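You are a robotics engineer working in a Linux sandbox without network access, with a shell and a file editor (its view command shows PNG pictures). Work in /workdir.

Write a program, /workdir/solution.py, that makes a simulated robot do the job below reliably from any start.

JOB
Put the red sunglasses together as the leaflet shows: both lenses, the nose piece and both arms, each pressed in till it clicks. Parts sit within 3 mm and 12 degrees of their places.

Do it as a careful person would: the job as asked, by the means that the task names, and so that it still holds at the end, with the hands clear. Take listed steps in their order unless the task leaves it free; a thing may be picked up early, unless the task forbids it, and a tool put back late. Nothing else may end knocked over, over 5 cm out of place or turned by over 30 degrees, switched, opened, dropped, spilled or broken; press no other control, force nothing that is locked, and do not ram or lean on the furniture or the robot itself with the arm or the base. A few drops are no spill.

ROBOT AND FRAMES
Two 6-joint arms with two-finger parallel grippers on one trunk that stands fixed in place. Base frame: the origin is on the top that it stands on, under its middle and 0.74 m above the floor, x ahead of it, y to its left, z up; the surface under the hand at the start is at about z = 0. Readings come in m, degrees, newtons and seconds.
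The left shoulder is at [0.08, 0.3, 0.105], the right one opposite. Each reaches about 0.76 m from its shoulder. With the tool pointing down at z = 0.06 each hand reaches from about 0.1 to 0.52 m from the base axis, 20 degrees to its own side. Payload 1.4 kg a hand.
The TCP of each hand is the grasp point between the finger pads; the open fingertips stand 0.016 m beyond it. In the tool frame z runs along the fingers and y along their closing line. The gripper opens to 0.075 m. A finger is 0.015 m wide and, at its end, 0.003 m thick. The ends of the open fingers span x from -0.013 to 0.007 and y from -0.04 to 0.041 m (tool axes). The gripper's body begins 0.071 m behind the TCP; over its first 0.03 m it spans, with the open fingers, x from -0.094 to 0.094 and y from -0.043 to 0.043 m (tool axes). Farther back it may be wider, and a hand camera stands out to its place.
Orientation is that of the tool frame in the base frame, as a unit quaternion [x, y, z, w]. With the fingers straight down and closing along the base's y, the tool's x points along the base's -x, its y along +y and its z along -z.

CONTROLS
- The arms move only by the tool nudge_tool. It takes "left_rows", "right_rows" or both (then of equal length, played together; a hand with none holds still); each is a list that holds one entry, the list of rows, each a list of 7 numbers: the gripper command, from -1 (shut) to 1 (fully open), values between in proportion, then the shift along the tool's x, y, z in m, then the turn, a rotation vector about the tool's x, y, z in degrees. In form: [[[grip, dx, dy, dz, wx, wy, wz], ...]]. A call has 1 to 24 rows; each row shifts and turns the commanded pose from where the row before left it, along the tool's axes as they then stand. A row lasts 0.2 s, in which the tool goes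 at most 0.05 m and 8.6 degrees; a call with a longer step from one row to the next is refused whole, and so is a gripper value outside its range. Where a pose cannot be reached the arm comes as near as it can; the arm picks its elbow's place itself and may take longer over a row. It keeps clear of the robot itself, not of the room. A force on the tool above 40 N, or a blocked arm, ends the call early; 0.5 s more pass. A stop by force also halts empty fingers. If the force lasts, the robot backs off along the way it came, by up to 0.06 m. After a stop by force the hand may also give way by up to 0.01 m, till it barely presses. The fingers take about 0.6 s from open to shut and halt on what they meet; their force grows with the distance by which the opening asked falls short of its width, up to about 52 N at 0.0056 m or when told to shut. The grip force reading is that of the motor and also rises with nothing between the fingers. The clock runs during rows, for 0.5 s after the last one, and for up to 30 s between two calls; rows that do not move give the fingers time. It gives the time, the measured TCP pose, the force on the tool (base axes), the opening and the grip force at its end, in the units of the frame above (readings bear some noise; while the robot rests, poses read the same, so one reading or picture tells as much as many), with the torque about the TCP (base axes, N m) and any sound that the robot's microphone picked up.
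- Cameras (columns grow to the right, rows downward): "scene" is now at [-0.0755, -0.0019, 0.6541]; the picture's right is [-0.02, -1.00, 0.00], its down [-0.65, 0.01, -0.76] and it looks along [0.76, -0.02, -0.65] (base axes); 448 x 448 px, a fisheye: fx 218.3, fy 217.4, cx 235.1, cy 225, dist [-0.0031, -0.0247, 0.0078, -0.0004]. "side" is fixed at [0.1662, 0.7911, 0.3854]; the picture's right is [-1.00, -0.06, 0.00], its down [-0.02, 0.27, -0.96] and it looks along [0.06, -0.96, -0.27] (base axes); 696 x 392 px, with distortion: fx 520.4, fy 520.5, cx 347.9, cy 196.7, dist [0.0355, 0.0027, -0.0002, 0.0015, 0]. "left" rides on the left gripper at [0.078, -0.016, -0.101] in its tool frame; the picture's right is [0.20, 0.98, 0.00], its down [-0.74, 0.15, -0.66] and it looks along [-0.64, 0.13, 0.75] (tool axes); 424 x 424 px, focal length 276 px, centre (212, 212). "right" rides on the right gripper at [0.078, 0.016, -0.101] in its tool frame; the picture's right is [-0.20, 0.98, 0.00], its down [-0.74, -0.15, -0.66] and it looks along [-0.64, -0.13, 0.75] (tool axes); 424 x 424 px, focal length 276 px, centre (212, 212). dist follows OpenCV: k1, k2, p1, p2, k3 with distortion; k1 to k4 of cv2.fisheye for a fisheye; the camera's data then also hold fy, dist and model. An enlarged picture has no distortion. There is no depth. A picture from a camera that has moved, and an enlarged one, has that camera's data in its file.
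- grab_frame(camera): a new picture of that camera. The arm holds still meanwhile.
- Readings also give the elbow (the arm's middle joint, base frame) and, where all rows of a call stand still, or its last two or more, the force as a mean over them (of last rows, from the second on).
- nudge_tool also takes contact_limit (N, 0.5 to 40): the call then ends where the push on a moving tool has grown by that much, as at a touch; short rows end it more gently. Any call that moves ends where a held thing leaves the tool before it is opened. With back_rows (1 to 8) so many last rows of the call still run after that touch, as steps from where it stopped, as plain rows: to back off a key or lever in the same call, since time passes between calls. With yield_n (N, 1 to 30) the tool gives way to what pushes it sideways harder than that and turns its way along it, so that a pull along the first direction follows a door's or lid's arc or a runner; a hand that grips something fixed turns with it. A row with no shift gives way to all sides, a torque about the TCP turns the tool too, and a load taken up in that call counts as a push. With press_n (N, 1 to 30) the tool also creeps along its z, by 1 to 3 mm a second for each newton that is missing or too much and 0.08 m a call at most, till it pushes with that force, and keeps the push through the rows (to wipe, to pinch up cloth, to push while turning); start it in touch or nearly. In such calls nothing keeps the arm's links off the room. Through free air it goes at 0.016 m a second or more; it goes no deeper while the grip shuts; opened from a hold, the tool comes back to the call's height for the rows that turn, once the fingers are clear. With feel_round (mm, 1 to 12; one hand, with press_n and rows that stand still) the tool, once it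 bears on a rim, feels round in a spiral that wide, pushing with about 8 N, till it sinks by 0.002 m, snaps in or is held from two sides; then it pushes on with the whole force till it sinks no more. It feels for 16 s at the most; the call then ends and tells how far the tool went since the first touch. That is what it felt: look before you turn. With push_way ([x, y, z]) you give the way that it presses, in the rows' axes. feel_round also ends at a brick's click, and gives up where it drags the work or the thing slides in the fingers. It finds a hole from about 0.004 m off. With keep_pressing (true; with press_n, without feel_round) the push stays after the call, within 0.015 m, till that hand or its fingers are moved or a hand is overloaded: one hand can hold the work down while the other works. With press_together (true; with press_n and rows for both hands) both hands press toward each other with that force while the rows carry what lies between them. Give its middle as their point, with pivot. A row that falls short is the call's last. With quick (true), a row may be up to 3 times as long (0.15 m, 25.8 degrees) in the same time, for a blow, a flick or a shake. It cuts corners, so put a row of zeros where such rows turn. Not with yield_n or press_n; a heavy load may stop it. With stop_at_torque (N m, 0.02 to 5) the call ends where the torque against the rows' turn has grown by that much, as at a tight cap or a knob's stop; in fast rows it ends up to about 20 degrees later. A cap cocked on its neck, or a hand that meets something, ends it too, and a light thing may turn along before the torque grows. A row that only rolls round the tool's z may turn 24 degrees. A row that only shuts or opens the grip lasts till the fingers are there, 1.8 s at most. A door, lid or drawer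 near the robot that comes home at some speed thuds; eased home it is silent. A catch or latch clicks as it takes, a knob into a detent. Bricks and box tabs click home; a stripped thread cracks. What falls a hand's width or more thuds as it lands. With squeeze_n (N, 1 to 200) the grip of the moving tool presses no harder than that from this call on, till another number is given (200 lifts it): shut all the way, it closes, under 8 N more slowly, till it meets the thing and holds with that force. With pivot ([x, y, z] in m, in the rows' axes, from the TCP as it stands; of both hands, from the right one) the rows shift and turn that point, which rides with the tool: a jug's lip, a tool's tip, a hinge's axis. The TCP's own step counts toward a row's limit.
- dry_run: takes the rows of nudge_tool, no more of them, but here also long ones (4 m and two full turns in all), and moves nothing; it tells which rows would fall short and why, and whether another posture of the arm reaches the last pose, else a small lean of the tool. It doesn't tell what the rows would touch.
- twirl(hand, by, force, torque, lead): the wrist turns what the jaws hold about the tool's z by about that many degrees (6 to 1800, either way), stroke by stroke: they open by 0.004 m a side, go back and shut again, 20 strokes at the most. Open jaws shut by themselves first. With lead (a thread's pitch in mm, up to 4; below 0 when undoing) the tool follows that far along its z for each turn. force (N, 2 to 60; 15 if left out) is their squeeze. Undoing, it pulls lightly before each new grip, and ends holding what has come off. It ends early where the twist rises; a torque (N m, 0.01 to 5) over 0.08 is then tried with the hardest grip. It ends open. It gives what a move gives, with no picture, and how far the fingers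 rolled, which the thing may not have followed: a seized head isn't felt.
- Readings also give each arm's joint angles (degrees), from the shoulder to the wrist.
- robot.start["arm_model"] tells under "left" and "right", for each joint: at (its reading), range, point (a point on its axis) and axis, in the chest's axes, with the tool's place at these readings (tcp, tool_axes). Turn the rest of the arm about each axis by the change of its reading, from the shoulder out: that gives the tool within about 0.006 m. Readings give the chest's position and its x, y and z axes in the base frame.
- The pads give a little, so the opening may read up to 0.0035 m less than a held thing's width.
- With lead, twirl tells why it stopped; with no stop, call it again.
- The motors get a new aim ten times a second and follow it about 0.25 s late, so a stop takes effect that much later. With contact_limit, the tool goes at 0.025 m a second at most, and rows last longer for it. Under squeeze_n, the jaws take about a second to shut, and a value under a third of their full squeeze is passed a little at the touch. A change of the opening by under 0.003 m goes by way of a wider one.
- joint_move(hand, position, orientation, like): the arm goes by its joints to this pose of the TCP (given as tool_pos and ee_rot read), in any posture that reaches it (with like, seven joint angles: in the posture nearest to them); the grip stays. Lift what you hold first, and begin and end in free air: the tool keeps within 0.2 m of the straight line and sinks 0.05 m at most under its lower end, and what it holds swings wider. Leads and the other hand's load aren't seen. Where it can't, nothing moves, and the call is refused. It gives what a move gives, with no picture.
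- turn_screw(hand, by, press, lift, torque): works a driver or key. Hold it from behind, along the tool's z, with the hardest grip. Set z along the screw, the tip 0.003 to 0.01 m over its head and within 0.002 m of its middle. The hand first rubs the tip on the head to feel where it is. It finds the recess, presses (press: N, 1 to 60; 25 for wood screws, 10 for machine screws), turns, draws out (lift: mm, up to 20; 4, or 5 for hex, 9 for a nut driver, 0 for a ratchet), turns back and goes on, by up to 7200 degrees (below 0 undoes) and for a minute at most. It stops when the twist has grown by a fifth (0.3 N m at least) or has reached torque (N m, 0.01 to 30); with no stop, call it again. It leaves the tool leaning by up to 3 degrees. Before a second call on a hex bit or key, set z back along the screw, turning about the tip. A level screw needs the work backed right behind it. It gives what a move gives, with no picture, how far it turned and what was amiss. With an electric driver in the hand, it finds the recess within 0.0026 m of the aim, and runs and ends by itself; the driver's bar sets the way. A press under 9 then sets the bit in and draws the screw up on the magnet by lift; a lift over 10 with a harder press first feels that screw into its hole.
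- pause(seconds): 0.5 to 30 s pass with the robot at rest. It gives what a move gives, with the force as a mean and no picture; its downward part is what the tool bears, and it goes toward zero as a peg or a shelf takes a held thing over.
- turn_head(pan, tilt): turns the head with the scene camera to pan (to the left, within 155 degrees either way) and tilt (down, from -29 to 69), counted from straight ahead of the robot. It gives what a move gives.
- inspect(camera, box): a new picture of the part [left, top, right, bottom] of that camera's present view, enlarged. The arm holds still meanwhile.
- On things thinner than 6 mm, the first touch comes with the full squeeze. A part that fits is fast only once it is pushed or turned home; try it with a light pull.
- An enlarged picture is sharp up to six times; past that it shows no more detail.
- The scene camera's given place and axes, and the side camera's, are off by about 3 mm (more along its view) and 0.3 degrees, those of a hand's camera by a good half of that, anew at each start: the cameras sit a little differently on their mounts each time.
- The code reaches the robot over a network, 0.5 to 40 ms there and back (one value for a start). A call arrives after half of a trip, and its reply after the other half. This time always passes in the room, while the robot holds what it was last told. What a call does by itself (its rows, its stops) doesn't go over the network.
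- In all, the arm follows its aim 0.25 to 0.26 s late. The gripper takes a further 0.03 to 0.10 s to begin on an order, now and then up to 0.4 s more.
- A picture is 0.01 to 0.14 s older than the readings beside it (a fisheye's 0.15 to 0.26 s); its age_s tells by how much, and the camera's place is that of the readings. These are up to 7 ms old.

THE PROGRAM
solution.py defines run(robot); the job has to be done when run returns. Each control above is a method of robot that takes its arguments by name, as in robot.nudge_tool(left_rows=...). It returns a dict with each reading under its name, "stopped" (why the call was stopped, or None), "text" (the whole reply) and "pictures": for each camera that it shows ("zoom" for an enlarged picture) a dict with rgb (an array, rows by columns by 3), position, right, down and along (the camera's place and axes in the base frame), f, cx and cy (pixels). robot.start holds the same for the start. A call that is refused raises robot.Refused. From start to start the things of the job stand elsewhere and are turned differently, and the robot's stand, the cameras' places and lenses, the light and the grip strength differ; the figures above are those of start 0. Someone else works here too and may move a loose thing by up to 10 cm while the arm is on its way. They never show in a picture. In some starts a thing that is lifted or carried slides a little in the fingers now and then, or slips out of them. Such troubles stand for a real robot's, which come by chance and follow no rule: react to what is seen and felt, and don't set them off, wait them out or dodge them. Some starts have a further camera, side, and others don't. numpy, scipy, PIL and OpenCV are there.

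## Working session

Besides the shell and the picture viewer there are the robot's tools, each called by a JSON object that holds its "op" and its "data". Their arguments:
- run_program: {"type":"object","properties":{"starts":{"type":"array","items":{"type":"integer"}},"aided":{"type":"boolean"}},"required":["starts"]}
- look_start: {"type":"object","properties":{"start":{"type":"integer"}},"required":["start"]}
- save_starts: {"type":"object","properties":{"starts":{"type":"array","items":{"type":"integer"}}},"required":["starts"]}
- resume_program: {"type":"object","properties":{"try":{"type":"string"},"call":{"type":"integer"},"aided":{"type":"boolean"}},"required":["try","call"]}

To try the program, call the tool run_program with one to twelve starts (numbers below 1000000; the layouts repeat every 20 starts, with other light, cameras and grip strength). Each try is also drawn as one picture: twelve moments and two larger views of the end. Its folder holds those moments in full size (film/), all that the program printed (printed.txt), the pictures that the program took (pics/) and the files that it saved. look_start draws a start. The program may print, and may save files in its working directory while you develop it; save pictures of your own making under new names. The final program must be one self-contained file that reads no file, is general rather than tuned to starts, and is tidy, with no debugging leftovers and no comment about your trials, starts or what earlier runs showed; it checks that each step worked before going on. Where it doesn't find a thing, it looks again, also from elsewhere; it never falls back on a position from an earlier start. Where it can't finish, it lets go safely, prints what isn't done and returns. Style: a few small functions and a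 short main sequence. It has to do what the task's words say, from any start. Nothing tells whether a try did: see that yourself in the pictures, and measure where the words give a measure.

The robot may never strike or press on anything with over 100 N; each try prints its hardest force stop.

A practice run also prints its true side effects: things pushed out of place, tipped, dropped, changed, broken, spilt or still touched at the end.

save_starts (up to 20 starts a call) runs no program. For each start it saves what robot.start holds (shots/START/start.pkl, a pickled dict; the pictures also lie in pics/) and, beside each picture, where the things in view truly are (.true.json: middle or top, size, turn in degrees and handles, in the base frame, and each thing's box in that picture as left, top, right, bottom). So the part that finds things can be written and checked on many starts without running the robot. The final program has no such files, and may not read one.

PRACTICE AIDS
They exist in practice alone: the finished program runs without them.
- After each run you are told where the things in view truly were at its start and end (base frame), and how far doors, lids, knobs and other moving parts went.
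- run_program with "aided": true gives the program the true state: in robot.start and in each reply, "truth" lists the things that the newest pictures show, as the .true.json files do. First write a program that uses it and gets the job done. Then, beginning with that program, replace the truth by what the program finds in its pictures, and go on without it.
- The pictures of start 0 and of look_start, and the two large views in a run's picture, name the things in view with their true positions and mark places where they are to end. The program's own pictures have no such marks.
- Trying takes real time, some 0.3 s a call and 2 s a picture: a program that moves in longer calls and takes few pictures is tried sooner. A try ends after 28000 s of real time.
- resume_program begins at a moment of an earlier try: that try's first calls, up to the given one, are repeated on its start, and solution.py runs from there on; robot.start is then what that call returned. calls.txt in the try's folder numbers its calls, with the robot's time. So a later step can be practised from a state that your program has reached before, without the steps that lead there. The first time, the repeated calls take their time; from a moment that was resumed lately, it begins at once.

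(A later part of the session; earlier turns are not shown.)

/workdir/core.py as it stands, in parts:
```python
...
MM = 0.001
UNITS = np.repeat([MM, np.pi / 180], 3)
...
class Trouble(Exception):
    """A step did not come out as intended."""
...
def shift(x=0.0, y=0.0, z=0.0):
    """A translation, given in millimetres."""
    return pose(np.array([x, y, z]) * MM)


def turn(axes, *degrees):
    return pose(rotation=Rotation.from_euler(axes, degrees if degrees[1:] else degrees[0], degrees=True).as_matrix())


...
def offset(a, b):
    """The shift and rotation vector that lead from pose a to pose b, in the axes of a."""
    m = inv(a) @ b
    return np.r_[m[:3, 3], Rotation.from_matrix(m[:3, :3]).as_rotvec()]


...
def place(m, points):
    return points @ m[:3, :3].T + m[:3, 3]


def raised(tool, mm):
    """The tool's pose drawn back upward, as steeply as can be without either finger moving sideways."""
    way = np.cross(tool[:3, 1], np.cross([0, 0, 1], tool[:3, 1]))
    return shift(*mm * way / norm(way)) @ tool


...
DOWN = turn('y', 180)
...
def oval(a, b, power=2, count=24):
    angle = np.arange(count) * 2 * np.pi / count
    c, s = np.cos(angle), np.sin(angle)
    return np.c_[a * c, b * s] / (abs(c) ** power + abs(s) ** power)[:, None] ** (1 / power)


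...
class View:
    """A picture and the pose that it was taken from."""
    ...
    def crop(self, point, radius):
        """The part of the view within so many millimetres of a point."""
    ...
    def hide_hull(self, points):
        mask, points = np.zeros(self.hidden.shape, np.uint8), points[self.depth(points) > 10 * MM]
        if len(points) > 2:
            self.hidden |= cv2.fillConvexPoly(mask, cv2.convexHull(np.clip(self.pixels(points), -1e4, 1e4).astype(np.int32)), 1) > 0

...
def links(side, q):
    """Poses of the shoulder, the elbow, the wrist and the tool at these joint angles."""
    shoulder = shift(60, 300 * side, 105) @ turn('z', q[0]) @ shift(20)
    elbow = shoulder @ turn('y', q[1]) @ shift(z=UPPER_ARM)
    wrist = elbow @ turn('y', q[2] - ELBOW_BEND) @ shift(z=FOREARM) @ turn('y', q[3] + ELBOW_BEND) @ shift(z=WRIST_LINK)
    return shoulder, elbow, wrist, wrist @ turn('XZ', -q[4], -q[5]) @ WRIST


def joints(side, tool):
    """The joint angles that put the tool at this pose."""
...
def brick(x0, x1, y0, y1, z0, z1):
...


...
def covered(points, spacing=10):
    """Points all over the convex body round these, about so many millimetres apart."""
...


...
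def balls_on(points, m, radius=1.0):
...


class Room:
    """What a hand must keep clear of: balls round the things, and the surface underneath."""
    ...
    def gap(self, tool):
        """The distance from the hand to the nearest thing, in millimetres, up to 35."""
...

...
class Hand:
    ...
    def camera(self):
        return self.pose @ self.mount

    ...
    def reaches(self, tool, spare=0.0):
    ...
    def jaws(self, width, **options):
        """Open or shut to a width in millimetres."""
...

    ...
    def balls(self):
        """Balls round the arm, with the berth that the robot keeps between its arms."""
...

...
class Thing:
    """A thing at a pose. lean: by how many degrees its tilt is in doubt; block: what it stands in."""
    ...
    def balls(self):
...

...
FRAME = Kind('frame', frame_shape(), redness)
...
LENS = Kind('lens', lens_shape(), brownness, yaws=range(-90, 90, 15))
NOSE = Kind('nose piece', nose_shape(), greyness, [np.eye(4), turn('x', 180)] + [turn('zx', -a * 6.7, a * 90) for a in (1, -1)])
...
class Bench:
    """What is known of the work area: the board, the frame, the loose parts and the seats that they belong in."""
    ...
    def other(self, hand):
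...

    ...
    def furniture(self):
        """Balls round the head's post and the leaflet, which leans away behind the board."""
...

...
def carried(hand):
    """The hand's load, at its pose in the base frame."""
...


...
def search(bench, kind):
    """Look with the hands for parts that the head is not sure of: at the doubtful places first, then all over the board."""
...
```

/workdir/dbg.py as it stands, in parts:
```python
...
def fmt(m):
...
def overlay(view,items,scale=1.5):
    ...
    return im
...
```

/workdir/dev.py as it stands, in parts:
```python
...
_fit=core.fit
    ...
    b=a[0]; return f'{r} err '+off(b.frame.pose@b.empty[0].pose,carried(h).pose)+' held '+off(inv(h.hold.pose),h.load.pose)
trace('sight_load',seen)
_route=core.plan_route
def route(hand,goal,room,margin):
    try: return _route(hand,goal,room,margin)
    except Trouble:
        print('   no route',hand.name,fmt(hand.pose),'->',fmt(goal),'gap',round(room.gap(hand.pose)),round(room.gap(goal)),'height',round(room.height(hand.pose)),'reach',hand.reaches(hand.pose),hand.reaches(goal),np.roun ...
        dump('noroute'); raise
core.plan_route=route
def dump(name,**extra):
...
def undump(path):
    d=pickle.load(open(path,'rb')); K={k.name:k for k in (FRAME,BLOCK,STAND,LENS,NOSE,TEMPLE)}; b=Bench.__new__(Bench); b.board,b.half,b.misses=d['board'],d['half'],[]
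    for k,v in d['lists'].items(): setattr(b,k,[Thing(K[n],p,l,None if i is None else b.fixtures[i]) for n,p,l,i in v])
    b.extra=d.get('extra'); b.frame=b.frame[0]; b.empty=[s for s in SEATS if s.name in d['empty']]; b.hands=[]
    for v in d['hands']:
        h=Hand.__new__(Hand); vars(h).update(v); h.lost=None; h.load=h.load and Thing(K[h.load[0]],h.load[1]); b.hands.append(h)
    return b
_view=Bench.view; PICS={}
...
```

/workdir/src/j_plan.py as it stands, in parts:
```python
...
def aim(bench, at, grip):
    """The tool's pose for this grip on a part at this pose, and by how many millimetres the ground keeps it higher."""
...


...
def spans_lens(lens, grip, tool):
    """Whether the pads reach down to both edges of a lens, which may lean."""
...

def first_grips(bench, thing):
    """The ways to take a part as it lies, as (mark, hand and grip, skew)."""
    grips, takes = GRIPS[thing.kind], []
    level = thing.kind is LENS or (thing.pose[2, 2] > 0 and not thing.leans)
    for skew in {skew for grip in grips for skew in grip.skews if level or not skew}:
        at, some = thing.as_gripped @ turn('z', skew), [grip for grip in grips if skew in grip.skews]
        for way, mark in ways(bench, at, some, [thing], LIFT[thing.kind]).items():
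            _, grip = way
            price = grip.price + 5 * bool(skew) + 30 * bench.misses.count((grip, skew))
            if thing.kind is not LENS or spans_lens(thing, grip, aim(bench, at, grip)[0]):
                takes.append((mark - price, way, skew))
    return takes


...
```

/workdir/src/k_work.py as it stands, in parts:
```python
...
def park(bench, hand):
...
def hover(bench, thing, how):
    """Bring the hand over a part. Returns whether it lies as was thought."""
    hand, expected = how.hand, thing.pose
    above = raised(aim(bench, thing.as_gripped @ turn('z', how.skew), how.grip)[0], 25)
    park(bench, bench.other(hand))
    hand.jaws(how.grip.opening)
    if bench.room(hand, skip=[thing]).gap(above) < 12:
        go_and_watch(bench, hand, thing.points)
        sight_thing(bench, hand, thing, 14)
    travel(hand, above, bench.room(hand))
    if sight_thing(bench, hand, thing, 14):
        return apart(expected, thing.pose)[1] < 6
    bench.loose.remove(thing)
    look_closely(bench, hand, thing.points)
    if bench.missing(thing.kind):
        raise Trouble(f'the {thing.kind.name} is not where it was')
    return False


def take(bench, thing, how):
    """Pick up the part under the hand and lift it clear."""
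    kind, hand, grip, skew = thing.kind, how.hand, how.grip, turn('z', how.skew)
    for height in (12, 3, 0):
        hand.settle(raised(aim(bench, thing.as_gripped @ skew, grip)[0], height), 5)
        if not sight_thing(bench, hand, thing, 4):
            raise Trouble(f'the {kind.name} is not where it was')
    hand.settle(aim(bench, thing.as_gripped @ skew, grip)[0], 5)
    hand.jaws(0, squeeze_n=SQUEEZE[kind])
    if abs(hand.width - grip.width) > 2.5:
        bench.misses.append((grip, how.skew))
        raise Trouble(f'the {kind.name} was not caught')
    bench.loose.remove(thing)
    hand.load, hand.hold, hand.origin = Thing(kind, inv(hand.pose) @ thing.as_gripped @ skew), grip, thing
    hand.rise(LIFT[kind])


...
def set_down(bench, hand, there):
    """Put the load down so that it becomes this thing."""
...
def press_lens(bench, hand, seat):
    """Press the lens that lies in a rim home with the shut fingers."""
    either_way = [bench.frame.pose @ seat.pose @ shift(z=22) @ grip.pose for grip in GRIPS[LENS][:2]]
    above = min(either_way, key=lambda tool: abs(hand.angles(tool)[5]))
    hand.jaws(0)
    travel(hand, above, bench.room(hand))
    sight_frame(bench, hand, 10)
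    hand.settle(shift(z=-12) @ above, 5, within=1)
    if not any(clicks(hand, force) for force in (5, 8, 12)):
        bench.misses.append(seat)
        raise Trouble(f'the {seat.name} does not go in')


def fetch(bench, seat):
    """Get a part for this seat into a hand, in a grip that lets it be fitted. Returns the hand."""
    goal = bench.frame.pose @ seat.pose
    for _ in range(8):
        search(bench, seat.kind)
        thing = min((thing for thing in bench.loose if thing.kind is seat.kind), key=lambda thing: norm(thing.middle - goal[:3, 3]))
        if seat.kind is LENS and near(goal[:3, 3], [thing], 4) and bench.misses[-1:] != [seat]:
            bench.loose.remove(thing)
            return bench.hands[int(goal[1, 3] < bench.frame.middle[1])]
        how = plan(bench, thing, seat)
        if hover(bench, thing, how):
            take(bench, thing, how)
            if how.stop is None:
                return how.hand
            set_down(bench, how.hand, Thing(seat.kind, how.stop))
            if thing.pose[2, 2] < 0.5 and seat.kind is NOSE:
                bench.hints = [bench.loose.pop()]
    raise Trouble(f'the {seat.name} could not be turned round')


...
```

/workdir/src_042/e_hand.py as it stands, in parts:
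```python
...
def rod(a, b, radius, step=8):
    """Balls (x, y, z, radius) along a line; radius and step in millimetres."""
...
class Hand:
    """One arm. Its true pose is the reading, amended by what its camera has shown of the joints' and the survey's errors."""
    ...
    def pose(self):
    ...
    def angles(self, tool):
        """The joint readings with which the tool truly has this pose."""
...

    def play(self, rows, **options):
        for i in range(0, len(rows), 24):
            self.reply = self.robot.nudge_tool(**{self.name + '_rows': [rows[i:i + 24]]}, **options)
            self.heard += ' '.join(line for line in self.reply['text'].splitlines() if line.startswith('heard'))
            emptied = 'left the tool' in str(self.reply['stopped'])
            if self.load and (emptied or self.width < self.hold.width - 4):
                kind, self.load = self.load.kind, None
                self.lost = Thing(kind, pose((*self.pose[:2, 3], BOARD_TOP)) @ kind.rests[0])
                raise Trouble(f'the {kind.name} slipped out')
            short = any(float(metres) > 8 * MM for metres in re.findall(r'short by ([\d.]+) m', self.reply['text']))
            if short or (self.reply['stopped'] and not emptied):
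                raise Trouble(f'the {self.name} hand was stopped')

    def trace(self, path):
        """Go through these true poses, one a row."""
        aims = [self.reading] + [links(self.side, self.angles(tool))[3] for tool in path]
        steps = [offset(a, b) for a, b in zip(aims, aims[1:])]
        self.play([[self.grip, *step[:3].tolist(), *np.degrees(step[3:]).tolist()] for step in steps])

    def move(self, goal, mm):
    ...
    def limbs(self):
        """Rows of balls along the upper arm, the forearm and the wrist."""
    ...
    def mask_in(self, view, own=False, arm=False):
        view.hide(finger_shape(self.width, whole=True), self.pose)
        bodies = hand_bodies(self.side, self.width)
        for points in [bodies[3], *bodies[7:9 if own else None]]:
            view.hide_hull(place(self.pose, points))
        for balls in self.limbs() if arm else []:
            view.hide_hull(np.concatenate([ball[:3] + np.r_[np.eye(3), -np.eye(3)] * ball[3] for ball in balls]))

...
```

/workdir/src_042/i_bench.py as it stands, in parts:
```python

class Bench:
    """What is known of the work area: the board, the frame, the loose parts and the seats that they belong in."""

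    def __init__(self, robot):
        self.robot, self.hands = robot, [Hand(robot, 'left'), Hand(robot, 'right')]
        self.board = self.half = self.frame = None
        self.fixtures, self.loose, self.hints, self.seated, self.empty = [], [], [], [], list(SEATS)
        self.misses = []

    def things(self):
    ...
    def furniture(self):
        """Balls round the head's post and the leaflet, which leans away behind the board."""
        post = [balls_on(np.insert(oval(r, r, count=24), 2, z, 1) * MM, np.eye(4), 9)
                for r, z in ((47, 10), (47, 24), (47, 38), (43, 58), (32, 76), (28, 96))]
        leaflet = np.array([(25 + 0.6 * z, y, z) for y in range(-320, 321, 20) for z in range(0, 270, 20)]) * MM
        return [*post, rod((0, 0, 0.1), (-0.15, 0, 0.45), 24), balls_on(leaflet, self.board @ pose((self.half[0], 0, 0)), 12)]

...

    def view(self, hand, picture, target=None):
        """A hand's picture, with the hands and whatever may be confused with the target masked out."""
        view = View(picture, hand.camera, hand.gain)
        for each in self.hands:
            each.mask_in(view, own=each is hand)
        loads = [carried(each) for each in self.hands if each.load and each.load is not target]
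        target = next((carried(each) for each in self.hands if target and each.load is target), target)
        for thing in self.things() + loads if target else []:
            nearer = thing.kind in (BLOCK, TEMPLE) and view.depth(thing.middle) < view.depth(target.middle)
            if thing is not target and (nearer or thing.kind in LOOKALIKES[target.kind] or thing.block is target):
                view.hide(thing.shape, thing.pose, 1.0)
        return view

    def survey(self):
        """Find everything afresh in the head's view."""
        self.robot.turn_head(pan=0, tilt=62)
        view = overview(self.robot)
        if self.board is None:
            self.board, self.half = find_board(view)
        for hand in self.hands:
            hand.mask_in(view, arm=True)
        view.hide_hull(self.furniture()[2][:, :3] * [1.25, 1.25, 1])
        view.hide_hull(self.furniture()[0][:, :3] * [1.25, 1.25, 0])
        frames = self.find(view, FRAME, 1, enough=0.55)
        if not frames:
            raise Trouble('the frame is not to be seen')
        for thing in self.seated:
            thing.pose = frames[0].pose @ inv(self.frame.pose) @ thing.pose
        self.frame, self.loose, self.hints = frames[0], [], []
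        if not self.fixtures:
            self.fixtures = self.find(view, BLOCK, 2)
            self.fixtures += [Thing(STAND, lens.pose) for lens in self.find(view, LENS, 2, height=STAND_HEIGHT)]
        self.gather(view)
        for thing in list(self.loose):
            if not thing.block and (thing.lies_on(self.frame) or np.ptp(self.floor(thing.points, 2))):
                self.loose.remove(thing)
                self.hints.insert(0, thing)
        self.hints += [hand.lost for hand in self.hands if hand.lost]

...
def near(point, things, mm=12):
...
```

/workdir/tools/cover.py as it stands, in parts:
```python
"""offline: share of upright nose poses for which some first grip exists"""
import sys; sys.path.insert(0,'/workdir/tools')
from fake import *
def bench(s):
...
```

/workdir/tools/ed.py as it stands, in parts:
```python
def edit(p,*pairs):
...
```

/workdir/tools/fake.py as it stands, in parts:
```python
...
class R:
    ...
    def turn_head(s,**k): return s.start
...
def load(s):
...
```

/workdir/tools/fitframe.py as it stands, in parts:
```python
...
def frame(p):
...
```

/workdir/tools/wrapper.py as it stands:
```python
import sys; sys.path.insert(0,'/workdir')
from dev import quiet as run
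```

View /workdir/view/a.png

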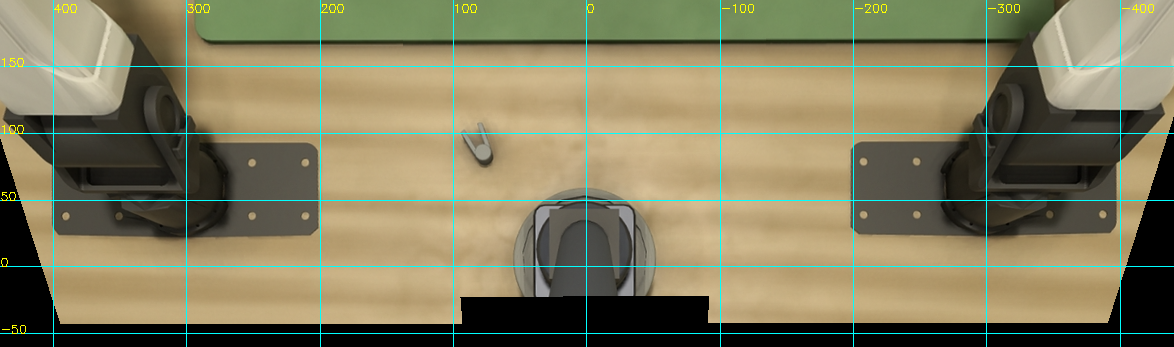

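```bash
cd /workdir && cat > solution.py <<'EOF'
import sys; sys.path.insert(0,'/workdir')
from dbg import *
def run(robot):
    b=Bench(robot); rng=np.random.default_rng(int(robot.start['pictures']['scene']['rgb'].sum()))
    robot.turn_head(pan=0,tilt=62)
    b.board,b.half=shift(290,0,8),np.array([.165,.32]); out=[]
    plates=[balls_on(covered(brick(24,94,s*200,s*400,0,5),5),np.eye(4),0) for s in (1,-1)]
    for width in (24,34,54):
      for h in b.hands: h.jaws(width)
      rooms={h:(Room(h.side,width,np.concatenate(plates),lambda p:0),Room(h.side,width,np.concatenate(b.furniture()[:-1]),lambda p:0),Room(h.side,width,b.other(h).balls(),lambda p:0)) for h in b.hands}
      n=len(out)+200
      while len(out)<n:
        h=b.hands[rng.integers(2)]
        tool=shift(rng.uniform(0,180),rng.uniform(-420,420),rng.uniform(17,60))@turn('yz',rng.choice([0,0,15,-15,28,-28]),rng.uniform(-180,180))@DOWN
        if not h.reaches(tool,3): continue
        g=[r.gap(tool) for r in rooms[h]]
        if min(g[:2])<0 or min(g[:2])>34 or g[2]<5: continue
        s=offset(h.reading,tool)
        try: t=robot.dry_run(**{h.name+'_rows':[[[h.grip,*s[:3].tolist(),*np.degrees(s[3:]).tolist()]]]})['text']
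        except robot.Refused as e: t='REF '+str(e)
        out.append((h.side,tool,width,g,t))
    pickle.dump(out,open('dry.pkl','wb')); print(sum('body' in o[-1] for o in out),len(out))
EOF
python3 -c "import solution"
```

```text
(no output)
```

{"op": "run_program", "data": {"starts": [4,5], "aided": false}}

```text
start 4: the program ran to its end; ended at 20 s after 607 calls; force stops 0; side effects: none; picture: runs/046_start4/film.png
truly, at the start (base frame, m): dark lens middle [0.244, 0.22, 0.024], turned -90.0 degrees; sunglasses arm middle [0.347, 0.212, 0.08], turned -90.0 degrees; dark lens middle [0.244, -0.08, 0.024], turned -90.0 degrees; sunglasses arm middle [0.347, -0.068, 0.08], turned -90.0 degrees; nose piece middle [0.39, -0.159, 0.015], turned -42.0 degrees; green work board middle [0.334, 0.07, 0.019], turned -90.0 degrees; sunglasses frame middle [0.274, 0.07, 0.016], turned -90.0 degrees; leaflet middle [0.631, 0.044, 0.133], turned -88.0 degrees
truly, at the end (base frame, m): dark lens middle [0.244, 0.22, 0.024], turned -90.0 degrees; sunglasses arm middle [0.347, 0.212, 0.08], turned -90.0 degrees; dark lens middle [0.244, -0.08, 0.024], turned -90.0 degrees; sunglasses arm middle [0.347, -0.068, 0.08], turned -90.0 degrees; nose piece middle [0.39, -0.159, 0.015], turned -42.0 degrees; green work board middle [0.334, 0.07, 0.019], turned -90.0 degrees; sunglasses frame middle [0.274, 0.07, 0.016], turned -90.0 degrees; leaflet middle [0.631, 0.044, 0.133], turned -88.0 degrees
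82 600

start 5: the program ran to its end; ended at 14 s after 607 calls; force stops 0; side effects: none; picture: runs/046_start5/film.png
truly, at the start (base frame, m): dark lens middle [0.244, 0.17, 0.024], turned -90.0 degrees; sunglasses arm middle [0.347, 0.162, 0.08], turned -90.0 degrees; dark lens middle [0.244, -0.13, 0.024], turned -90.0 degrees; sunglasses arm middle [0.347, -0.118, 0.08], turned -90.0 degrees; nose piece middle [0.414, 0.052, 0.015], turned 126.0 degrees; leaflet middle [0.627, 0.129, 0.133], turned -92.0 degrees; green work board middle [0.334, 0.02, 0.019], turned -90.0 degrees; sunglasses frame middle [0.274, 0.02, 0.016], turned -90.0 degrees
truly, at the end (base frame, m): dark lens middle [0.244, 0.17, 0.024], turned -90.0 degrees; sunglasses arm middle [0.347, 0.162, 0.08], turned -90.0 degrees; dark lens middle [0.244, -0.13, 0.024], turned -90.0 degrees; sunglasses arm middle [0.347, -0.118, 0.08], turned -90.0 degrees; nose piece middle [0.414, 0.052, 0.015], turned 126.0 degrees; leaflet middle [0.627, 0.129, 0.133], turned -92.0 degrees; green work board middle [0.334, 0.02, 0.019], turned -90.0 degrees; sunglasses frame middle [0.274, 0.02, 0.016], turned -90.0 degrees
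81 600
```

```bash
cd /workdir; cat > /tmp/dry2.py <<'EOF'
import sys; sys.path.insert(0,'/workdir')
from dbg import *
import glob,re
D=[x for f in glob.glob('runs/046*/dry.pkl') for x in pickle.load(open(f,'rb'))]
def short(t):
    m=re.search(r'short by ([\d.]+) m and ([\d.]+)',t); return float(m[1])*1000 if m else 0
for k,name in enumerate(('plate','post')):
  for own in (True,False)[:2-k]:
    print(name,'own' if own else 'other')
    for lo in range(0,36,4):
        S=[d for d in D if lo<=d[3][k]<lo+4 and d[3][1-k]>=34 and (k or (d[0]*d[1][1,3]>0)==own)]
        print(' ',lo,len(S),'body',sum('body' in d[4] for d in S),'other',sum('short' in d[4] and 'body' not in d[4] for d in S),sorted(round(short(d[4])) for d in S if 'body' in d[4]))
import collections
print(collections.Counter(re.sub(r'[-\d.]+','',d[4])[:110] for d in D).most_common(6))
EOF
python3 /tmp/dry2.py
```

```text
plate own
  0 3 body 2 other 0 [39, 86]
  4 2 body 2 other 0 [20, 116]
  8 5 body 4 other 0 [4, 17, 37, 109]
  12 4 body 2 other 0 [6, 12]
  16 13 body 4 other 1 [14, 36, 61, 130]
  20 20 body 7 other 1 [76, 77, 82, 88, 123, 135, 136]
  24 18 body 4 other 1 [6, 10, 14, 43]
  28 30 body 6 other 3 [43, 51, 54, 76, 100, 127]
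  32 16 body 2 other 0 [34, 78]
plate other
  0 2 body 1 other 1 [9]
  4 6 body 4 other 2 [22, 24, 26, 36]
  8 5 body 3 other 2 [14, 24, 40]
  12 19 body 12 other 6 [9, 12, 14, 18, 18, 18, 28, 35, 36, 38, 45, 61]
  16 11 body 3 other 6 [11, 17, 54]
  20 14 body 5 other 3 [3, 4, 9, 29, 32]
  24 20 body 5 other 6 [5, 6, 16, 25, 180]
  28 19 body 1 other 3 [28]
  32 9 body 2 other 2 [8, 15]
post own
  0 105 body 15 other 9 [11, 14, 43, 58, 69, 78, 87, 88, 100, 103, 112, 113, 114, 123, 137]
  4 107 body 13 other 8 [6, 9, 12, 37, 40, 50, 53, 92, 109, 113, 126, 177, 207]
  8 111 body 15 other 16 [5, 10, 16, 24, 31, 46, 78, 92, 95, 97, 101, 102, 104, 130, 162]
  12 104 body 5 other 10 [18, 44, 95, 96, 137]
  16 113 body 5 other 11 [47, 90, 119, 157, 186]
  20 107 body 8 other 12 [30, 88, 99, 138, 154, 170, 172, 198]
  24 123 body 5 other 9 [132, 134, 148, 160, 176]
  28 109 body 3 other 13 [19, 73, 159]
  32 44 body 1 other 7 [180]
[('every row is in reach', 894), ('left hand would fall short: row  (row : joint  at its end ( is at the shoulder); short by  m and  degrees; ano', 55), ("left hand would fall short: row  (row : the arm would meet the robot's body; short by  m and  degrees; no clea", 49), ('right hand would fall short: row  (row : joint  at its end ( is at the shoulder); short by  m and  degrees; an', 47), ("left hand would fall short: row  (row : the arm would meet the robot's body; short by  m and  degrees; another", 41), ("right hand would fall short: row  (row : the arm would meet the robot's body; short by  m and  degrees; no cle", 39)]
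```

```bash
cd /workdir && cat > /tmp/dry3.py <<'EOF'
import sys; sys.path.insert(0,'/workdir')
from dbg import *
import glob,re
D=[x for f in glob.glob('runs/046*/dry.pkl') for x in pickle.load(open(f,'rb'))]
bad=lambda d:'no clear posture' in d[4]
for k,name in enumerate(('plate','post')):
  for own in (True,False)[:2-k]:
    print(name,'own' if own else 'other',end=': ')
    for lo in range(0,36,4):
        S=[d for d in D if lo<=d[3][k]<lo+4 and d[3][1-k]>=34 and (k or (d[0]*d[1][1,3]>0)==own)]
        print(f'{lo}: {sum(map(bad,S))}/{len(S)}',end='  ')
    print()
# plate height
for top in (5,10,15,20,25):
    pl=np.concatenate([balls_on(covered(brick(24,94,s*200,s*400,0,top),4),np.eye(4),0) for s in (1,-1)])
    R={(s,w):Room(s,w,pl,lambda p:0) for s in (1,-1) for w in (24,34,54)}
    S=[d for d in D if d[3][1]>=34]; g=np.array([R[d[0],d[2]].gap(d[1]) for d in S]); y=np.array([bad(d) for d in S])
    print(top,min((int(((g<t)!=y).sum()),t) for t in range(-10,35)),len(S),y.sum(),np.sort(g[y]).round()[-12:],np.sort(g[~y]).round()[:8])
for d in D:
    if bad(d) and d[3][0]>=34: print(d[0],fmt(d[1]),d[2],np.round(d[3]),joints(d[0],d[1]).round(),re.search(r'row 1: (.*?);',d[4])[1][:22])
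EOF
python3 /tmp/dry3.py | cut -c1-170 | head -64
```

```text
plate own: 0: 1/3  4: 2/2  8: 3/5  12: 2/4  16: 4/13  20: 3/20  24: 4/18  28: 2/30  32: 1/16  
plate other: 0: 2/2  4: 6/6  8: 5/5  12: 17/19  16: 7/11  20: 7/14  24: 8/20  28: 3/19  32: 4/9  
post own: 0: 6/105  4: 8/107  8: 9/111  12: 2/104  16: 4/113  20: 1/107  24: 1/123  28: 2/109  32: 1/44  
5 (50, 18) 216 81 [28. 28. 30. 31. 32. 32. 32. 32. 32. 34. 34. 34.] [ 0.  1.  9. 10. 12. 13. 14. 14.]
10 (47, 16) 216 81 [25. 26. 26. 27. 27. 27. 27. 29. 29. 30. 31. 31.] [-0.  2.  6.  8. 12. 12. 12. 14.]
15 (42, 15) 216 81 [20. 20. 21. 21. 22. 23. 23. 24. 24. 24. 26. 29.] [-1.  2.  4.  6.  7. 10. 11. 12.]
20 (36, 12) 216 81 [17. 17. 17. 18. 19. 19. 19. 20. 20. 23. 23. 29.] [-1.  1.  3.  4.  5.  8.  8. 11.]
25 (32, 10) 216 81 [14. 15. 15. 15. 15. 15. 16. 18. 19. 20. 22. 28.] [-2. -1.  1.  4.  5.  7.  7.  9.]
-1 [  7.5 -84.7  54.8] [180.   0.  39.] 24 [35.  8. 35.] [115. -12. 132.  61.   0. 104.] joint 6 at its end (1 
1 [ 31.3 131.5  55.9] [180.    0.   49.2] 24 [35.  2. 35.] [-106.  -12.  131.   61.    0.  -25.] the arm would meet the
1 [104.3 154.   52.3] [180.  -28.   28.8] 24 [35.  9. 35.] [-106.   -1.  134.   68.   19.  -42.] the arm would meet the
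-1 [ 58.7 -98.   59.7] [180.  -15.   -9.4] 24 [35.  6. 35.] [112.  -3. 127.  64. -13.  58.] the arm would meet the
1 [ 15.3 101.1  40.7] [180.    0.    5.9] 24 [35. 14. 35.] [-113.   -8.  131.   56.   -0.  -61.] the arm would meet the
-1 [ 18.  -94.1  48.4] [180.   15.  172.3] 24 [35. 10. 35.] [ 102.  -10.  130.   65.  -14. -110.] the arm would meet the
1 [  2.1 183.4  54.6] [180.  -15.   76.4] 24 [35. 27. 35.] [-111.   -5.  130.   70.   -2.    8.] the arm would meet the
1 [  86.3 -132.6   49.7] [-180.    0.   85.] 24 [35. 33. 18.] [-87.  51.  49.  80.   0.  -8.] the arm would meet the
-1 [ 59.4 -69.9  41.3] [180.  -15.   13.9] 24 [35.  1. 35.] [112.  -5. 133.  54. -15.  82.] joint 6 at its end (1 
-1 [  1.7 -96.3  36.2] [180.   15.   -1.8] 34 [35. 12. 35.] [106. -12. 134.  53.  14.  72.] the arm would meet the
-1 [  75.2 -130.    58.3] [180. -15. -18.] 34 [35. 15. 35.] [108.  -8. 132.  66. -12.  53.] the arm would meet the
1 [ 21.  158.4  48.6] [180.  -15.   93.7] 34 [35.  6. 35.] [-98.  -1. 128.  68.  -3.  12.] the arm would meet the
-1 [  19.7 -113.3   24. ] [180.    0.  -31.4] 34 [35.  0. 35.] [110.  -6. 134.  52.   0.  38.] the arm would meet the
-1 [ 21.3 144.2  21.2] [-180.     0.   -93.1] 34 [35.  6.  9.] [94. 55. 47. 78.  0. -7.] the arm would meet the
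1 [  32.5 -108.8   18.3] [180.  -28.   15.5] 34 [35. 18. 35.] [-108.   54.   60.   82.   23.  -54.] the arm would meet the
1 [  12.4 -162.    55.5] [180.  -15.  -30.4] 54 [35. 29. 28.] [-106.   38.   74.   64.   15. -105.] joint 6 at its end (1 
-1 [ 54.8 109.   27.4] [180.  -28.    0.4] 54 [35.  2. 35.] [107.  42.  79.  67. -27.  72.] joint 6 at its end (1 
1 [102.8 125.4  34.2] [180.  -28.    6.7] 54 [35.  5. 35.] [-111.   -3.  139.   58.   25.  -59.] the arm would meet the
1 [ 64.1 156.7  56. ] [180. -28.  57.] 54 [35.  0. 35.] [-104.    8.  123.   75.    9.  -17.] the arm would meet the
1 [ 42.3 155.3  51.9] [180.  -15.   70.9] 54 [35. 11. 35.] [-101.   -1.  127.   69.    2.   -7.] the arm would meet the
1 [ 16.  187.1  57.2] [180.  -28.   91.6] 54 [35. 16. 35.] [-100.    5.  126.   76.   -5.   10.] the arm would meet the
1 [  6.7 123.8  54.6] [180.    0.   34.1] 54 [35.  9. 35.] [-114.   -9.  129.   60.    0.  -32.] the arm would meet the
1 [ 18.1 107.   50.6] [180.   0.   8.] 24 [35. 23. 35.] [-113.  -10.  131.   59.   -0.  -59.] the arm would meet the
1 [  7.  124.5  52.8] [180.    0.   20.5] 24 [35. 29. 35.] [-116.  -11.  131.   60.    0.  -43.] the arm would meet the
-1 [  94.  -130.    18.5] [180.  -15.  -18.2] 24 [35.  0. 35.] [103.  -6. 139.  54. -13.  58.] the arm would meet the
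1 [ 33.3 126.6  50.8] [180.    0.   32.2] 24 [35.  5. 35.] [-108.  -12.  132.   60.    0.  -40.] the arm would meet the
-1 [ 13.2 107.9  31.7] [180.  -28.   10.7] 24 [35.  9. 35.] [113.  39.  83.  65. -27.  77.] joint 6 at its end (1 
-1 [  56.6 -105.3   33.3] [180.  -15.   -0.5] 24 [35. 10. 35.] [114.  -5. 135.  56. -14.  64.] the arm would meet the
1 [ 84.5 154.8  55.8] [180.  -28.   32.2] 34 [35.  4. 35.] [-110.    1.  130.   71.   17.  -35.] the arm would meet the
1 [   1.6 -110.    45. ] [180.  -28.   -8.2] 34 [35. 18. 35.] [-114.   42.   75.   71.   27.  -72.] joint 6 at its end (1 
1 [ 27.3 180.6  50. ] [180.  -28.   77.2] 34 [34.  9. 35.] [-104.    8.  126.   75.   -1.    1.] the arm would meet the
1 [135.2 142.7  21.6] [180. -28.  19.] 54 [35.  9. 35.] [-100.   -1.  141.   55.   24.  -58.] the arm would meet the
-1 [ 12.5 113.7  40.8] [180.  -28.   -2.5] 54 [35. 17. 35.] [111.  48.  65.  79. -25.  63.] the arm would meet the
-1 [  22.7 -127.    59.2] [180.    0.  -79.3] 54 [35.  6. 35.] [102.  -9. 128.  61.   0.  -1.] the arm would meet the
```

```bash
cd /workdir && cat > /tmp/e5.py <<'EOF'
import sys; sys.path.insert(0,'/workdir/tools')
from ed import edit
edit('e_hand.py',
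('''    def play(self, rows, **options):
''','''    def row(self, a, b):
        step = offset(a, b)
        return [self.grip, *step[:3].tolist(), *np.degrees(step[3:]).tolist()]

    def may_go(self, tool):
        """Whether the robot itself holds this pose to be clear of its body."""
        row = self.row(self.reading, links(self.side, self.angles(tool))[3])
        return 'no clear posture' not in self.robot.dry_run(**{self.name + '_rows': [[row]]})['text']

    def play(self, rows, **options):
'''),
('''        steps = [offset(a, b) for a, b in zip(aims, aims[1:])]
        self.play([[self.grip, *step[:3].tolist(), *np.degrees(step[3:]).tolist()] for step in steps])
''','''        self.play([self.row(a, b) for a, b in zip(aims, aims[1:])])
'''),
('''        for balls in self.limbs() if arm else []:
''','''        for balls in self.limbs()[:None if arm else 1]:
'''))
edit('i_bench.py',
('''class Bench:
''','''POST = np.concatenate([np.insert(oval(r, r), 2, z, 1) * MM
                       for r, z in ((47, 0), (47, 12), (47, 24), (47, 38), (43, 58), (32, 76), (28, 96))])
BASE_PLATES = [brick(22, 96, 198 * side, 402 * side, 0, 15) for side in (1, -1)]


class Bench:
'''),
('''        self.misses = []
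''','''        self.misses, self.stuck = [], False
'''),
('''        """Balls round the head's post and the leaflet, which leans away behind the board."""
        post = [balls_on(np.insert(oval(r, r, count=24), 2, z, 1) * MM, np.eye(4), 9)
                for r, z in ((47, 10), (47, 24), (47, 38), (43, 58), (32, 76), (28, 96))]
''','''        """Balls round the head's post, the arms' base plates and the leaflet, which leans away behind the board."""
        body = [balls_on(points, np.eye(4), 9) for points in (POST, *map(covered, BASE_PLATES))]
'''),
('''        return [*post, rod(''','''        return [*body, rod('''),
('''    def view(self, hand, picture, target=None):
        """A hand's picture, with the hands and whatever may be confused with the target masked out."""
        view = View(picture, hand.camera, hand.gain)
        for each in self.hands:
            each.mask_in(view, own=each is hand)
''','''    def mask_robot(self, view, looker=None):
        for hand in self.hands:
            hand.mask_in(view, own=hand is looker, arm=looker is None)
        for points in (POST * [1.25, 1.25, 1], *BASE_PLATES):
            view.hide_hull(points)

    def view(self, hand, picture, target=None):
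        """A hand's picture, with the robot and whatever may be confused with the target masked out."""
        view = View(picture, hand.camera, hand.gain)
        self.mask_robot(view, hand)
'''),
('''        for hand in self.hands:
            hand.mask_in(view, arm=True)
        view.hide_hull(self.furniture()[2][:, :3] * [1.25, 1.25, 1])
        view.hide_hull(self.furniture()[0][:, :3] * [1.25, 1.25, 0])
''','''        self.mask_robot(view)
'''))
edit('j_plan.py',
('''    """The ways to take a part as it lies, as (mark, hand and grip, skew)."""
''','''    """The ways to take a part as it lies, as (mark, hand and grip, skew). One that has missed it twice is left out."""
'''),
('''            price = grip.price + 5 * bool(skew) + 30 * bench.misses.count((grip, skew))
            if thing.kind is not LENS or spans_lens(thing, grip, aim(bench, at, grip)[0]):
                takes.append((mark - price, way, skew))
''','''            misses = len(near(thing.middle, [missed for how, missed in bench.misses if how[:3] == (*way, skew)]))
            if misses < 2 and (thing.kind is not LENS or spans_lens(thing, grip, aim(bench, at, grip)[0])):
                takes.append((mark - grip.price - 5 * bool(skew) - 30 * misses, way, skew))
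'''))
edit('k_work.py',
('''    """Bring the hand over a part. Returns whether it lies as was thought."""
    hand, expected = how.hand, thing.pose
    above = raised(aim(bench, thing.as_gripped @ turn('z', how.skew), how.grip)[0], 25)
    park(bench, bench.other(hand))
    hand.jaws(how.grip.opening)
''','''    """Bring the hand over a part. Returns whether the plan still holds."""
    hand, expected = how.hand, thing.pose
    tool, _ = aim(bench, thing.as_gripped @ turn('z', how.skew), how.grip)
    above = raised(tool, 25)
    park(bench, bench.other(hand))
    hand.jaws(how.grip.opening)
    if not (hand.may_go(tool) and hand.may_go(above)):
        bench.misses += [(how, thing)] * 2
        return False
'''),
('''        bench.misses.append((grip, how.skew))
''',''),
('''        bench.misses.append(seat)
''','''        bench.stuck = True
'''),
('''    """Get a part for this seat into a hand, in a grip that lets it be fitted. Returns the hand."""
    goal = bench.frame.pose @ seat.pose
    for _ in range(8):
''','''    """Get a part for this seat into a hand, in a grip that lets it be fitted. Returns the hand.

    A lens that lies in its rim already is left there, unless it has just refused to go in."""
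    goal, stuck, bench.stuck = bench.frame.pose @ seat.pose, bench.stuck, False
    for _ in range(24):
'''),
(''' and bench.misses[-1:] != [seat]:''',''' and not stuck:'''),
('''        if hover(bench, thing, how):
            take(bench, thing, how)
            if how.stop is None:
                return how.hand
            set_down(bench, how.hand, Thing(seat.kind, how.stop))
            if thing.pose[2, 2] < 0.5 and seat.kind is NOSE:
                bench.hints = [bench.loose.pop()]
    raise Trouble(f'the {seat.name} could not be turned round')
''','''        try:
            if not hover(bench, thing, how):
                continue
            take(bench, thing, how)
        except Trouble:
            bench.misses.append((how, thing))
            raise
        if how.stop is None:
            return how.hand
        set_down(bench, how.hand, Thing(seat.kind, how.stop))
        if thing.pose[2, 2] < 0.5 and seat.kind is NOSE:
            bench.hints = [bench.loose.pop()]
    raise Trouble(f'no grip on the {seat.name} lets it be fitted')
'''))
edit('../dev.py',("b.board,b.half,b.misses=d['board'],d['half'],[]","b.board,b.half,b.misses,b.stuck=d['board'],d['half'],[],False"),
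("trace('sight_load',seen)\n","trace('sight_load',seen)\n_may=Hand.may_go\ndef may(h,t):\n    r=_may(h,t)\n    if not r: print('   REFUSED',h.name,fmt(t))\n    return r\nHand.may_go=may\n"))
EOF
python3 /tmp/e5.py && sh tools/build.sh && python3 tools/lint.py && python3 tools/plantest.py 0 17 18 | cut -c1-120; python3 /tmp/t3.py | grep hint; cat tools/cover.py
```

```text
undefined set()
unused set()
unused attrs set()
lines 1528 long 0
0 l g1 s0  (0s) | r g0 s0  (0s) | r g2 s-12  (0s) | l g0 s0  (0s) | r g0 s0  (0s)
17 l g1 s0  (0s) | r g0 s0  (0s) | r g8 s0  (0s) | l g1 s0  (0s) | r g0 s0  (0s)
18 l g1 s0  (0s) | r g0 s0  (0s) | l g8 s0  (0s) | l g0 s0  (0s) | r g0 s0  (0s)
hint nose piece [68.1 63.4  6.3] [-90.    6.7 131.8]
"""offline: share of upright nose poses for which some first grip exists"""
import sys; sys.path.insert(0,'/workdir/tools')
from fake import *
def bench(s):
    b=Bench(R(load(s))); b.survey(); b.loose=[t for t in b.loose if t.kind is not LENS]
    b.seated=[Thing(LENS,b.frame.pose@x.pose) for x in SEATS[:2]]; b.empty=list(SEATS[2:]); return b
def true_nose(s):
    t=[t for t in load(s)['truth'] if t['name']=='nose piece'][0]
    return pose((*t['centre'][:2],BOARD_TOP if t['centre'][2]>.0135 else 0))@turn('z',t['yaw']+90)@NOSE.rests[0]
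if __name__=='__main__':
  tot=[0,0]
  for s in map(int,sys.argv[2:]):
    rng=np.random.default_rng(s); b=bench(s); b.loose=[t for t in b.loose if t.kind is not NOSE]; m0=true_nose(s); bad=[]
    tree=KDTree(np.concatenate([t.points for t in b.things()]+[b.furniture()[0][:,:3]])[:,:2]); n=0
    while n<int(sys.argv[1]):
        own=n<6
        m=shift(*rng.normal(0,1,2))@m0@turn('z',rng.normal(0,2.5)) if own else turn('z',0)@shift(*(np.array([[np.cos(a:=rng.uniform(0,6.3))],[np.sin(a)]])[:,0]*rng.uniform(30,100)))@m0@turn('z',rng.uniform(0,360))
        if not own:
            P=place(m,NOSE.points); fl=b.floor(P,0)
            if np.ptp(fl) or fl[0]>.05 or tree.query(P[:,:2])[0].min()<.012 or norm(m[:2,3])<.075 or place(inv(b.board),P)[:,0].max()>b.half[0]: continue
            m[2,3]=fl[0]
        t=Thing(NOSE,m); b.loose.append(t); k=len(first_grips(b,t)); b.loose.pop(); n+=1
        if not k: bad.append(('OWN' if own else '')+str(np.round(m[:2,3]*1000))+f'{heading(m):.0f}')
        tot[0]+=not k; tot[1]+=1
    print(s,*bad)
  print(tot)
```

```bash
cd /workdir && cat > /tmp/hv.py <<'EOF'
import sys; sys.path.insert(0,'/workdir')
import dev,core,glob
from dev import *
from multiprocessing import Pool
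def one(f):
    b=undump(f); e=b.extra; seat=b.empty[0]; K=seat.kind
    h=next(x for x in b.hands if x.name==e['hand']); o=b.other(h)
    est=carried(h).pose; goal=b.frame.pose@seat.pose
    h.load.pose=inv(h.pose)@goal
    views=[dev._view(b,x,e['pics'][x.name],h.load) for x in (h,o)]
    R=(3,2.5,2,1.6,1.3,1)
    own,q1=dev._fit(K.shape,K.tint,goal,views[:1],np.array([2,2,.02,.5,.5,2]),R,None,goal)
    side,q2=dev._fit(K.shape,K.tint,goal,views[1:],np.array([2,.02,2,.5,.5,.5] if abs((o.camera[:3,3]-goal[:3,3])[1])>abs((o.camera[:3,3]-goal[:3,3])[0]) else [.02,2,2,.5,.5,.5]),R,None,goal)
    d=lambda m:(offset(goal,m)/UNITS)[:3]
    if K is NOSE: cv2.imwrite('view/h_'+f[14:17]+'.png',np.hstack([cv2.resize(overlay(v.crop(place(goal,K.middle),26),[(K.shape,goal),(FRAME.shape,b.frame.pose)],3),(600,600)) for v in views])[...,::-1])
    return f[14:17],seat.name,d(own),q1,d(side),q2,d(est),((o.camera[:3,3]-goal[:3,3])/MM).round()
with Pool(6) as p: rows=p.map(one,sorted(glob.glob('runs/045_*/home_*.pkl')))
np.set_printoptions(precision=2,suppress=True)
for n in ('nose piece','left arm','right arm'):
    S=[r for r in rows if r[1]==n]
    for r in S: print(r[0],n[:5],'own',r[2][:2],round(r[3],2),'side',r[4],round(r[5],2),'est',r[6],r[7])
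    print('  median',*[np.median([r[k] for r in S],0) for k in (2,4,6)])
EOF
python3 /tmp/hv.py
```

```text
175 nose  own [0.3  0.09] 0.8 side [0.58 0.   0.29] 0.85 est [ 0.18  0.08 -0.15] [  21. -324.  157.]
176 nose  own [ 0.49 -0.35] 0.93 side [ 0.77 -0.    0.04] 0.86 est [ 0.67 -0.49 -0.31] [113. 309. 157.]
177 nose  own [ 0.84 -0.19] 0.61 side [ 0.51 -0.    0.12] 0.76 est [ 0.64 -0.1  -0.32] [ 10. 334. 148.]
179 nose  own [-0.19 -0.24] 0.89 side [ 0.23 -0.    0.36] 0.82 est [ 0.63 -0.48 -0.08] [-44. 284. 155.]
180 nose  own [ 0.82 -0.82] 0.56 side [0.33 0.   0.43] 0.9 est [ 0.82 -0.57 -0.26] [-117.  242.  125.]
181 nose  own [0.2  0.32] 0.93 side [1.07 0.   0.57] 0.82 est [0.05 0.47 0.1 ] [-124. -263.  161.]
182 nose  own [ 0.28 -0.04] 0.81 side [0.35 0.   0.13] 0.99 est [ 0.57 -0.02 -0.5 ] [-61. 326. 159.]
  median [ 0.3  -0.19 -0.  ] [0.51 0.   0.29] [ 0.63 -0.1  -0.26]
175 left  own [0.03 0.02] 0.75 side [-0.03  0.    0.29] 1.0 est [0.51 0.25 0.02] [  38. -379.  209.]
176 left  own [0.07 0.06] 0.78 side [ 0.58 -0.   -0.2 ] 1.0 est [0.95 0.44 0.21] [ -48. -326.  173.]
177 left  own [0.   0.01] 0.87 side [-0.32 -0.   -0.66] 1.0 est [-0.14  0.06  0.3 ] [  31. -287.  180.]
179 left  own [-0.17  0.12] 0.8 side [ 0.54 -0.   -0.39] 1.0 est [ 1.03  0.49 -0.15] [ -49. -279.  182.]
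180 left  own [0.21 0.04] 0.78 side [ 0.42 -0.   -0.94] 1.0 est [0.76 0.23 0.2 ] [ -46. -330.  172.]
181 left  own [ 0.23 -0.03] 1.0 side [ 0.38 -0.   -0.55] 1.0 est [0.31 0.17 0.18] [ -44. -285.  175.]
182 left  own [0.02 0.03] 0.82 side [ 0.31 -0.   -0.44] 1.0 est [ 0.93  0.34 -0.12] [ -51. -330.  175.]
  median [ 0.03  0.03 -0.  ] [ 0.38 -0.   -0.44] [0.76 0.25 0.18]
175 right own [ 0.05 -0.34] 0.72 side [-0.19  0.   -0.1 ] 1.0 est [ 0.45 -0.51  0.03] [ 40. 325. 177.]
176 right own [ 0.05 -0.13] 0.75 side [-0.08  0.   -0.82] 1.0 est [ 0.34 -0.15  0.54] [ 40. 330. 180.]
177 right own [ 0.07 -0.3 ] 0.85 side [-0.29  0.   -0.22] 1.0 est [ 0.38 -0.33  0.11] [ 25. 332. 173.]
179 right own [ 0.06 -0.3 ] 0.68 side [-0.09 -0.   -0.95] 1.0 est [ 0.49 -0.33  0.32] [ 43. 329. 171.]
180 right own [ 0.05 -0.  ] 0.8 side [-0.04  0.   -0.11] 0.94 est [ 0.46 -0.16  0.66] [117. 305. 184.]
181 right own [0.12 0.07] 1.0 side [ 0.1  -0.    0.55] 1.0 est [0.58 0.01 0.62] [114. 309. 181.]
182 right own [ 0.14 -0.22] 0.8 side [-0.04  0.    0.54] 1.0 est [ 0.23 -0.26  0.35] [ 36. 325. 178.]
  median [ 0.06 -0.22 -0.  ] [-0.08  0.   -0.11] [ 0.45 -0.26  0.35]
```

```bash
cd /workdir && cp tools/wrapper.py solution.py && python3 -c "import solution"
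```

```text
(no output)
```

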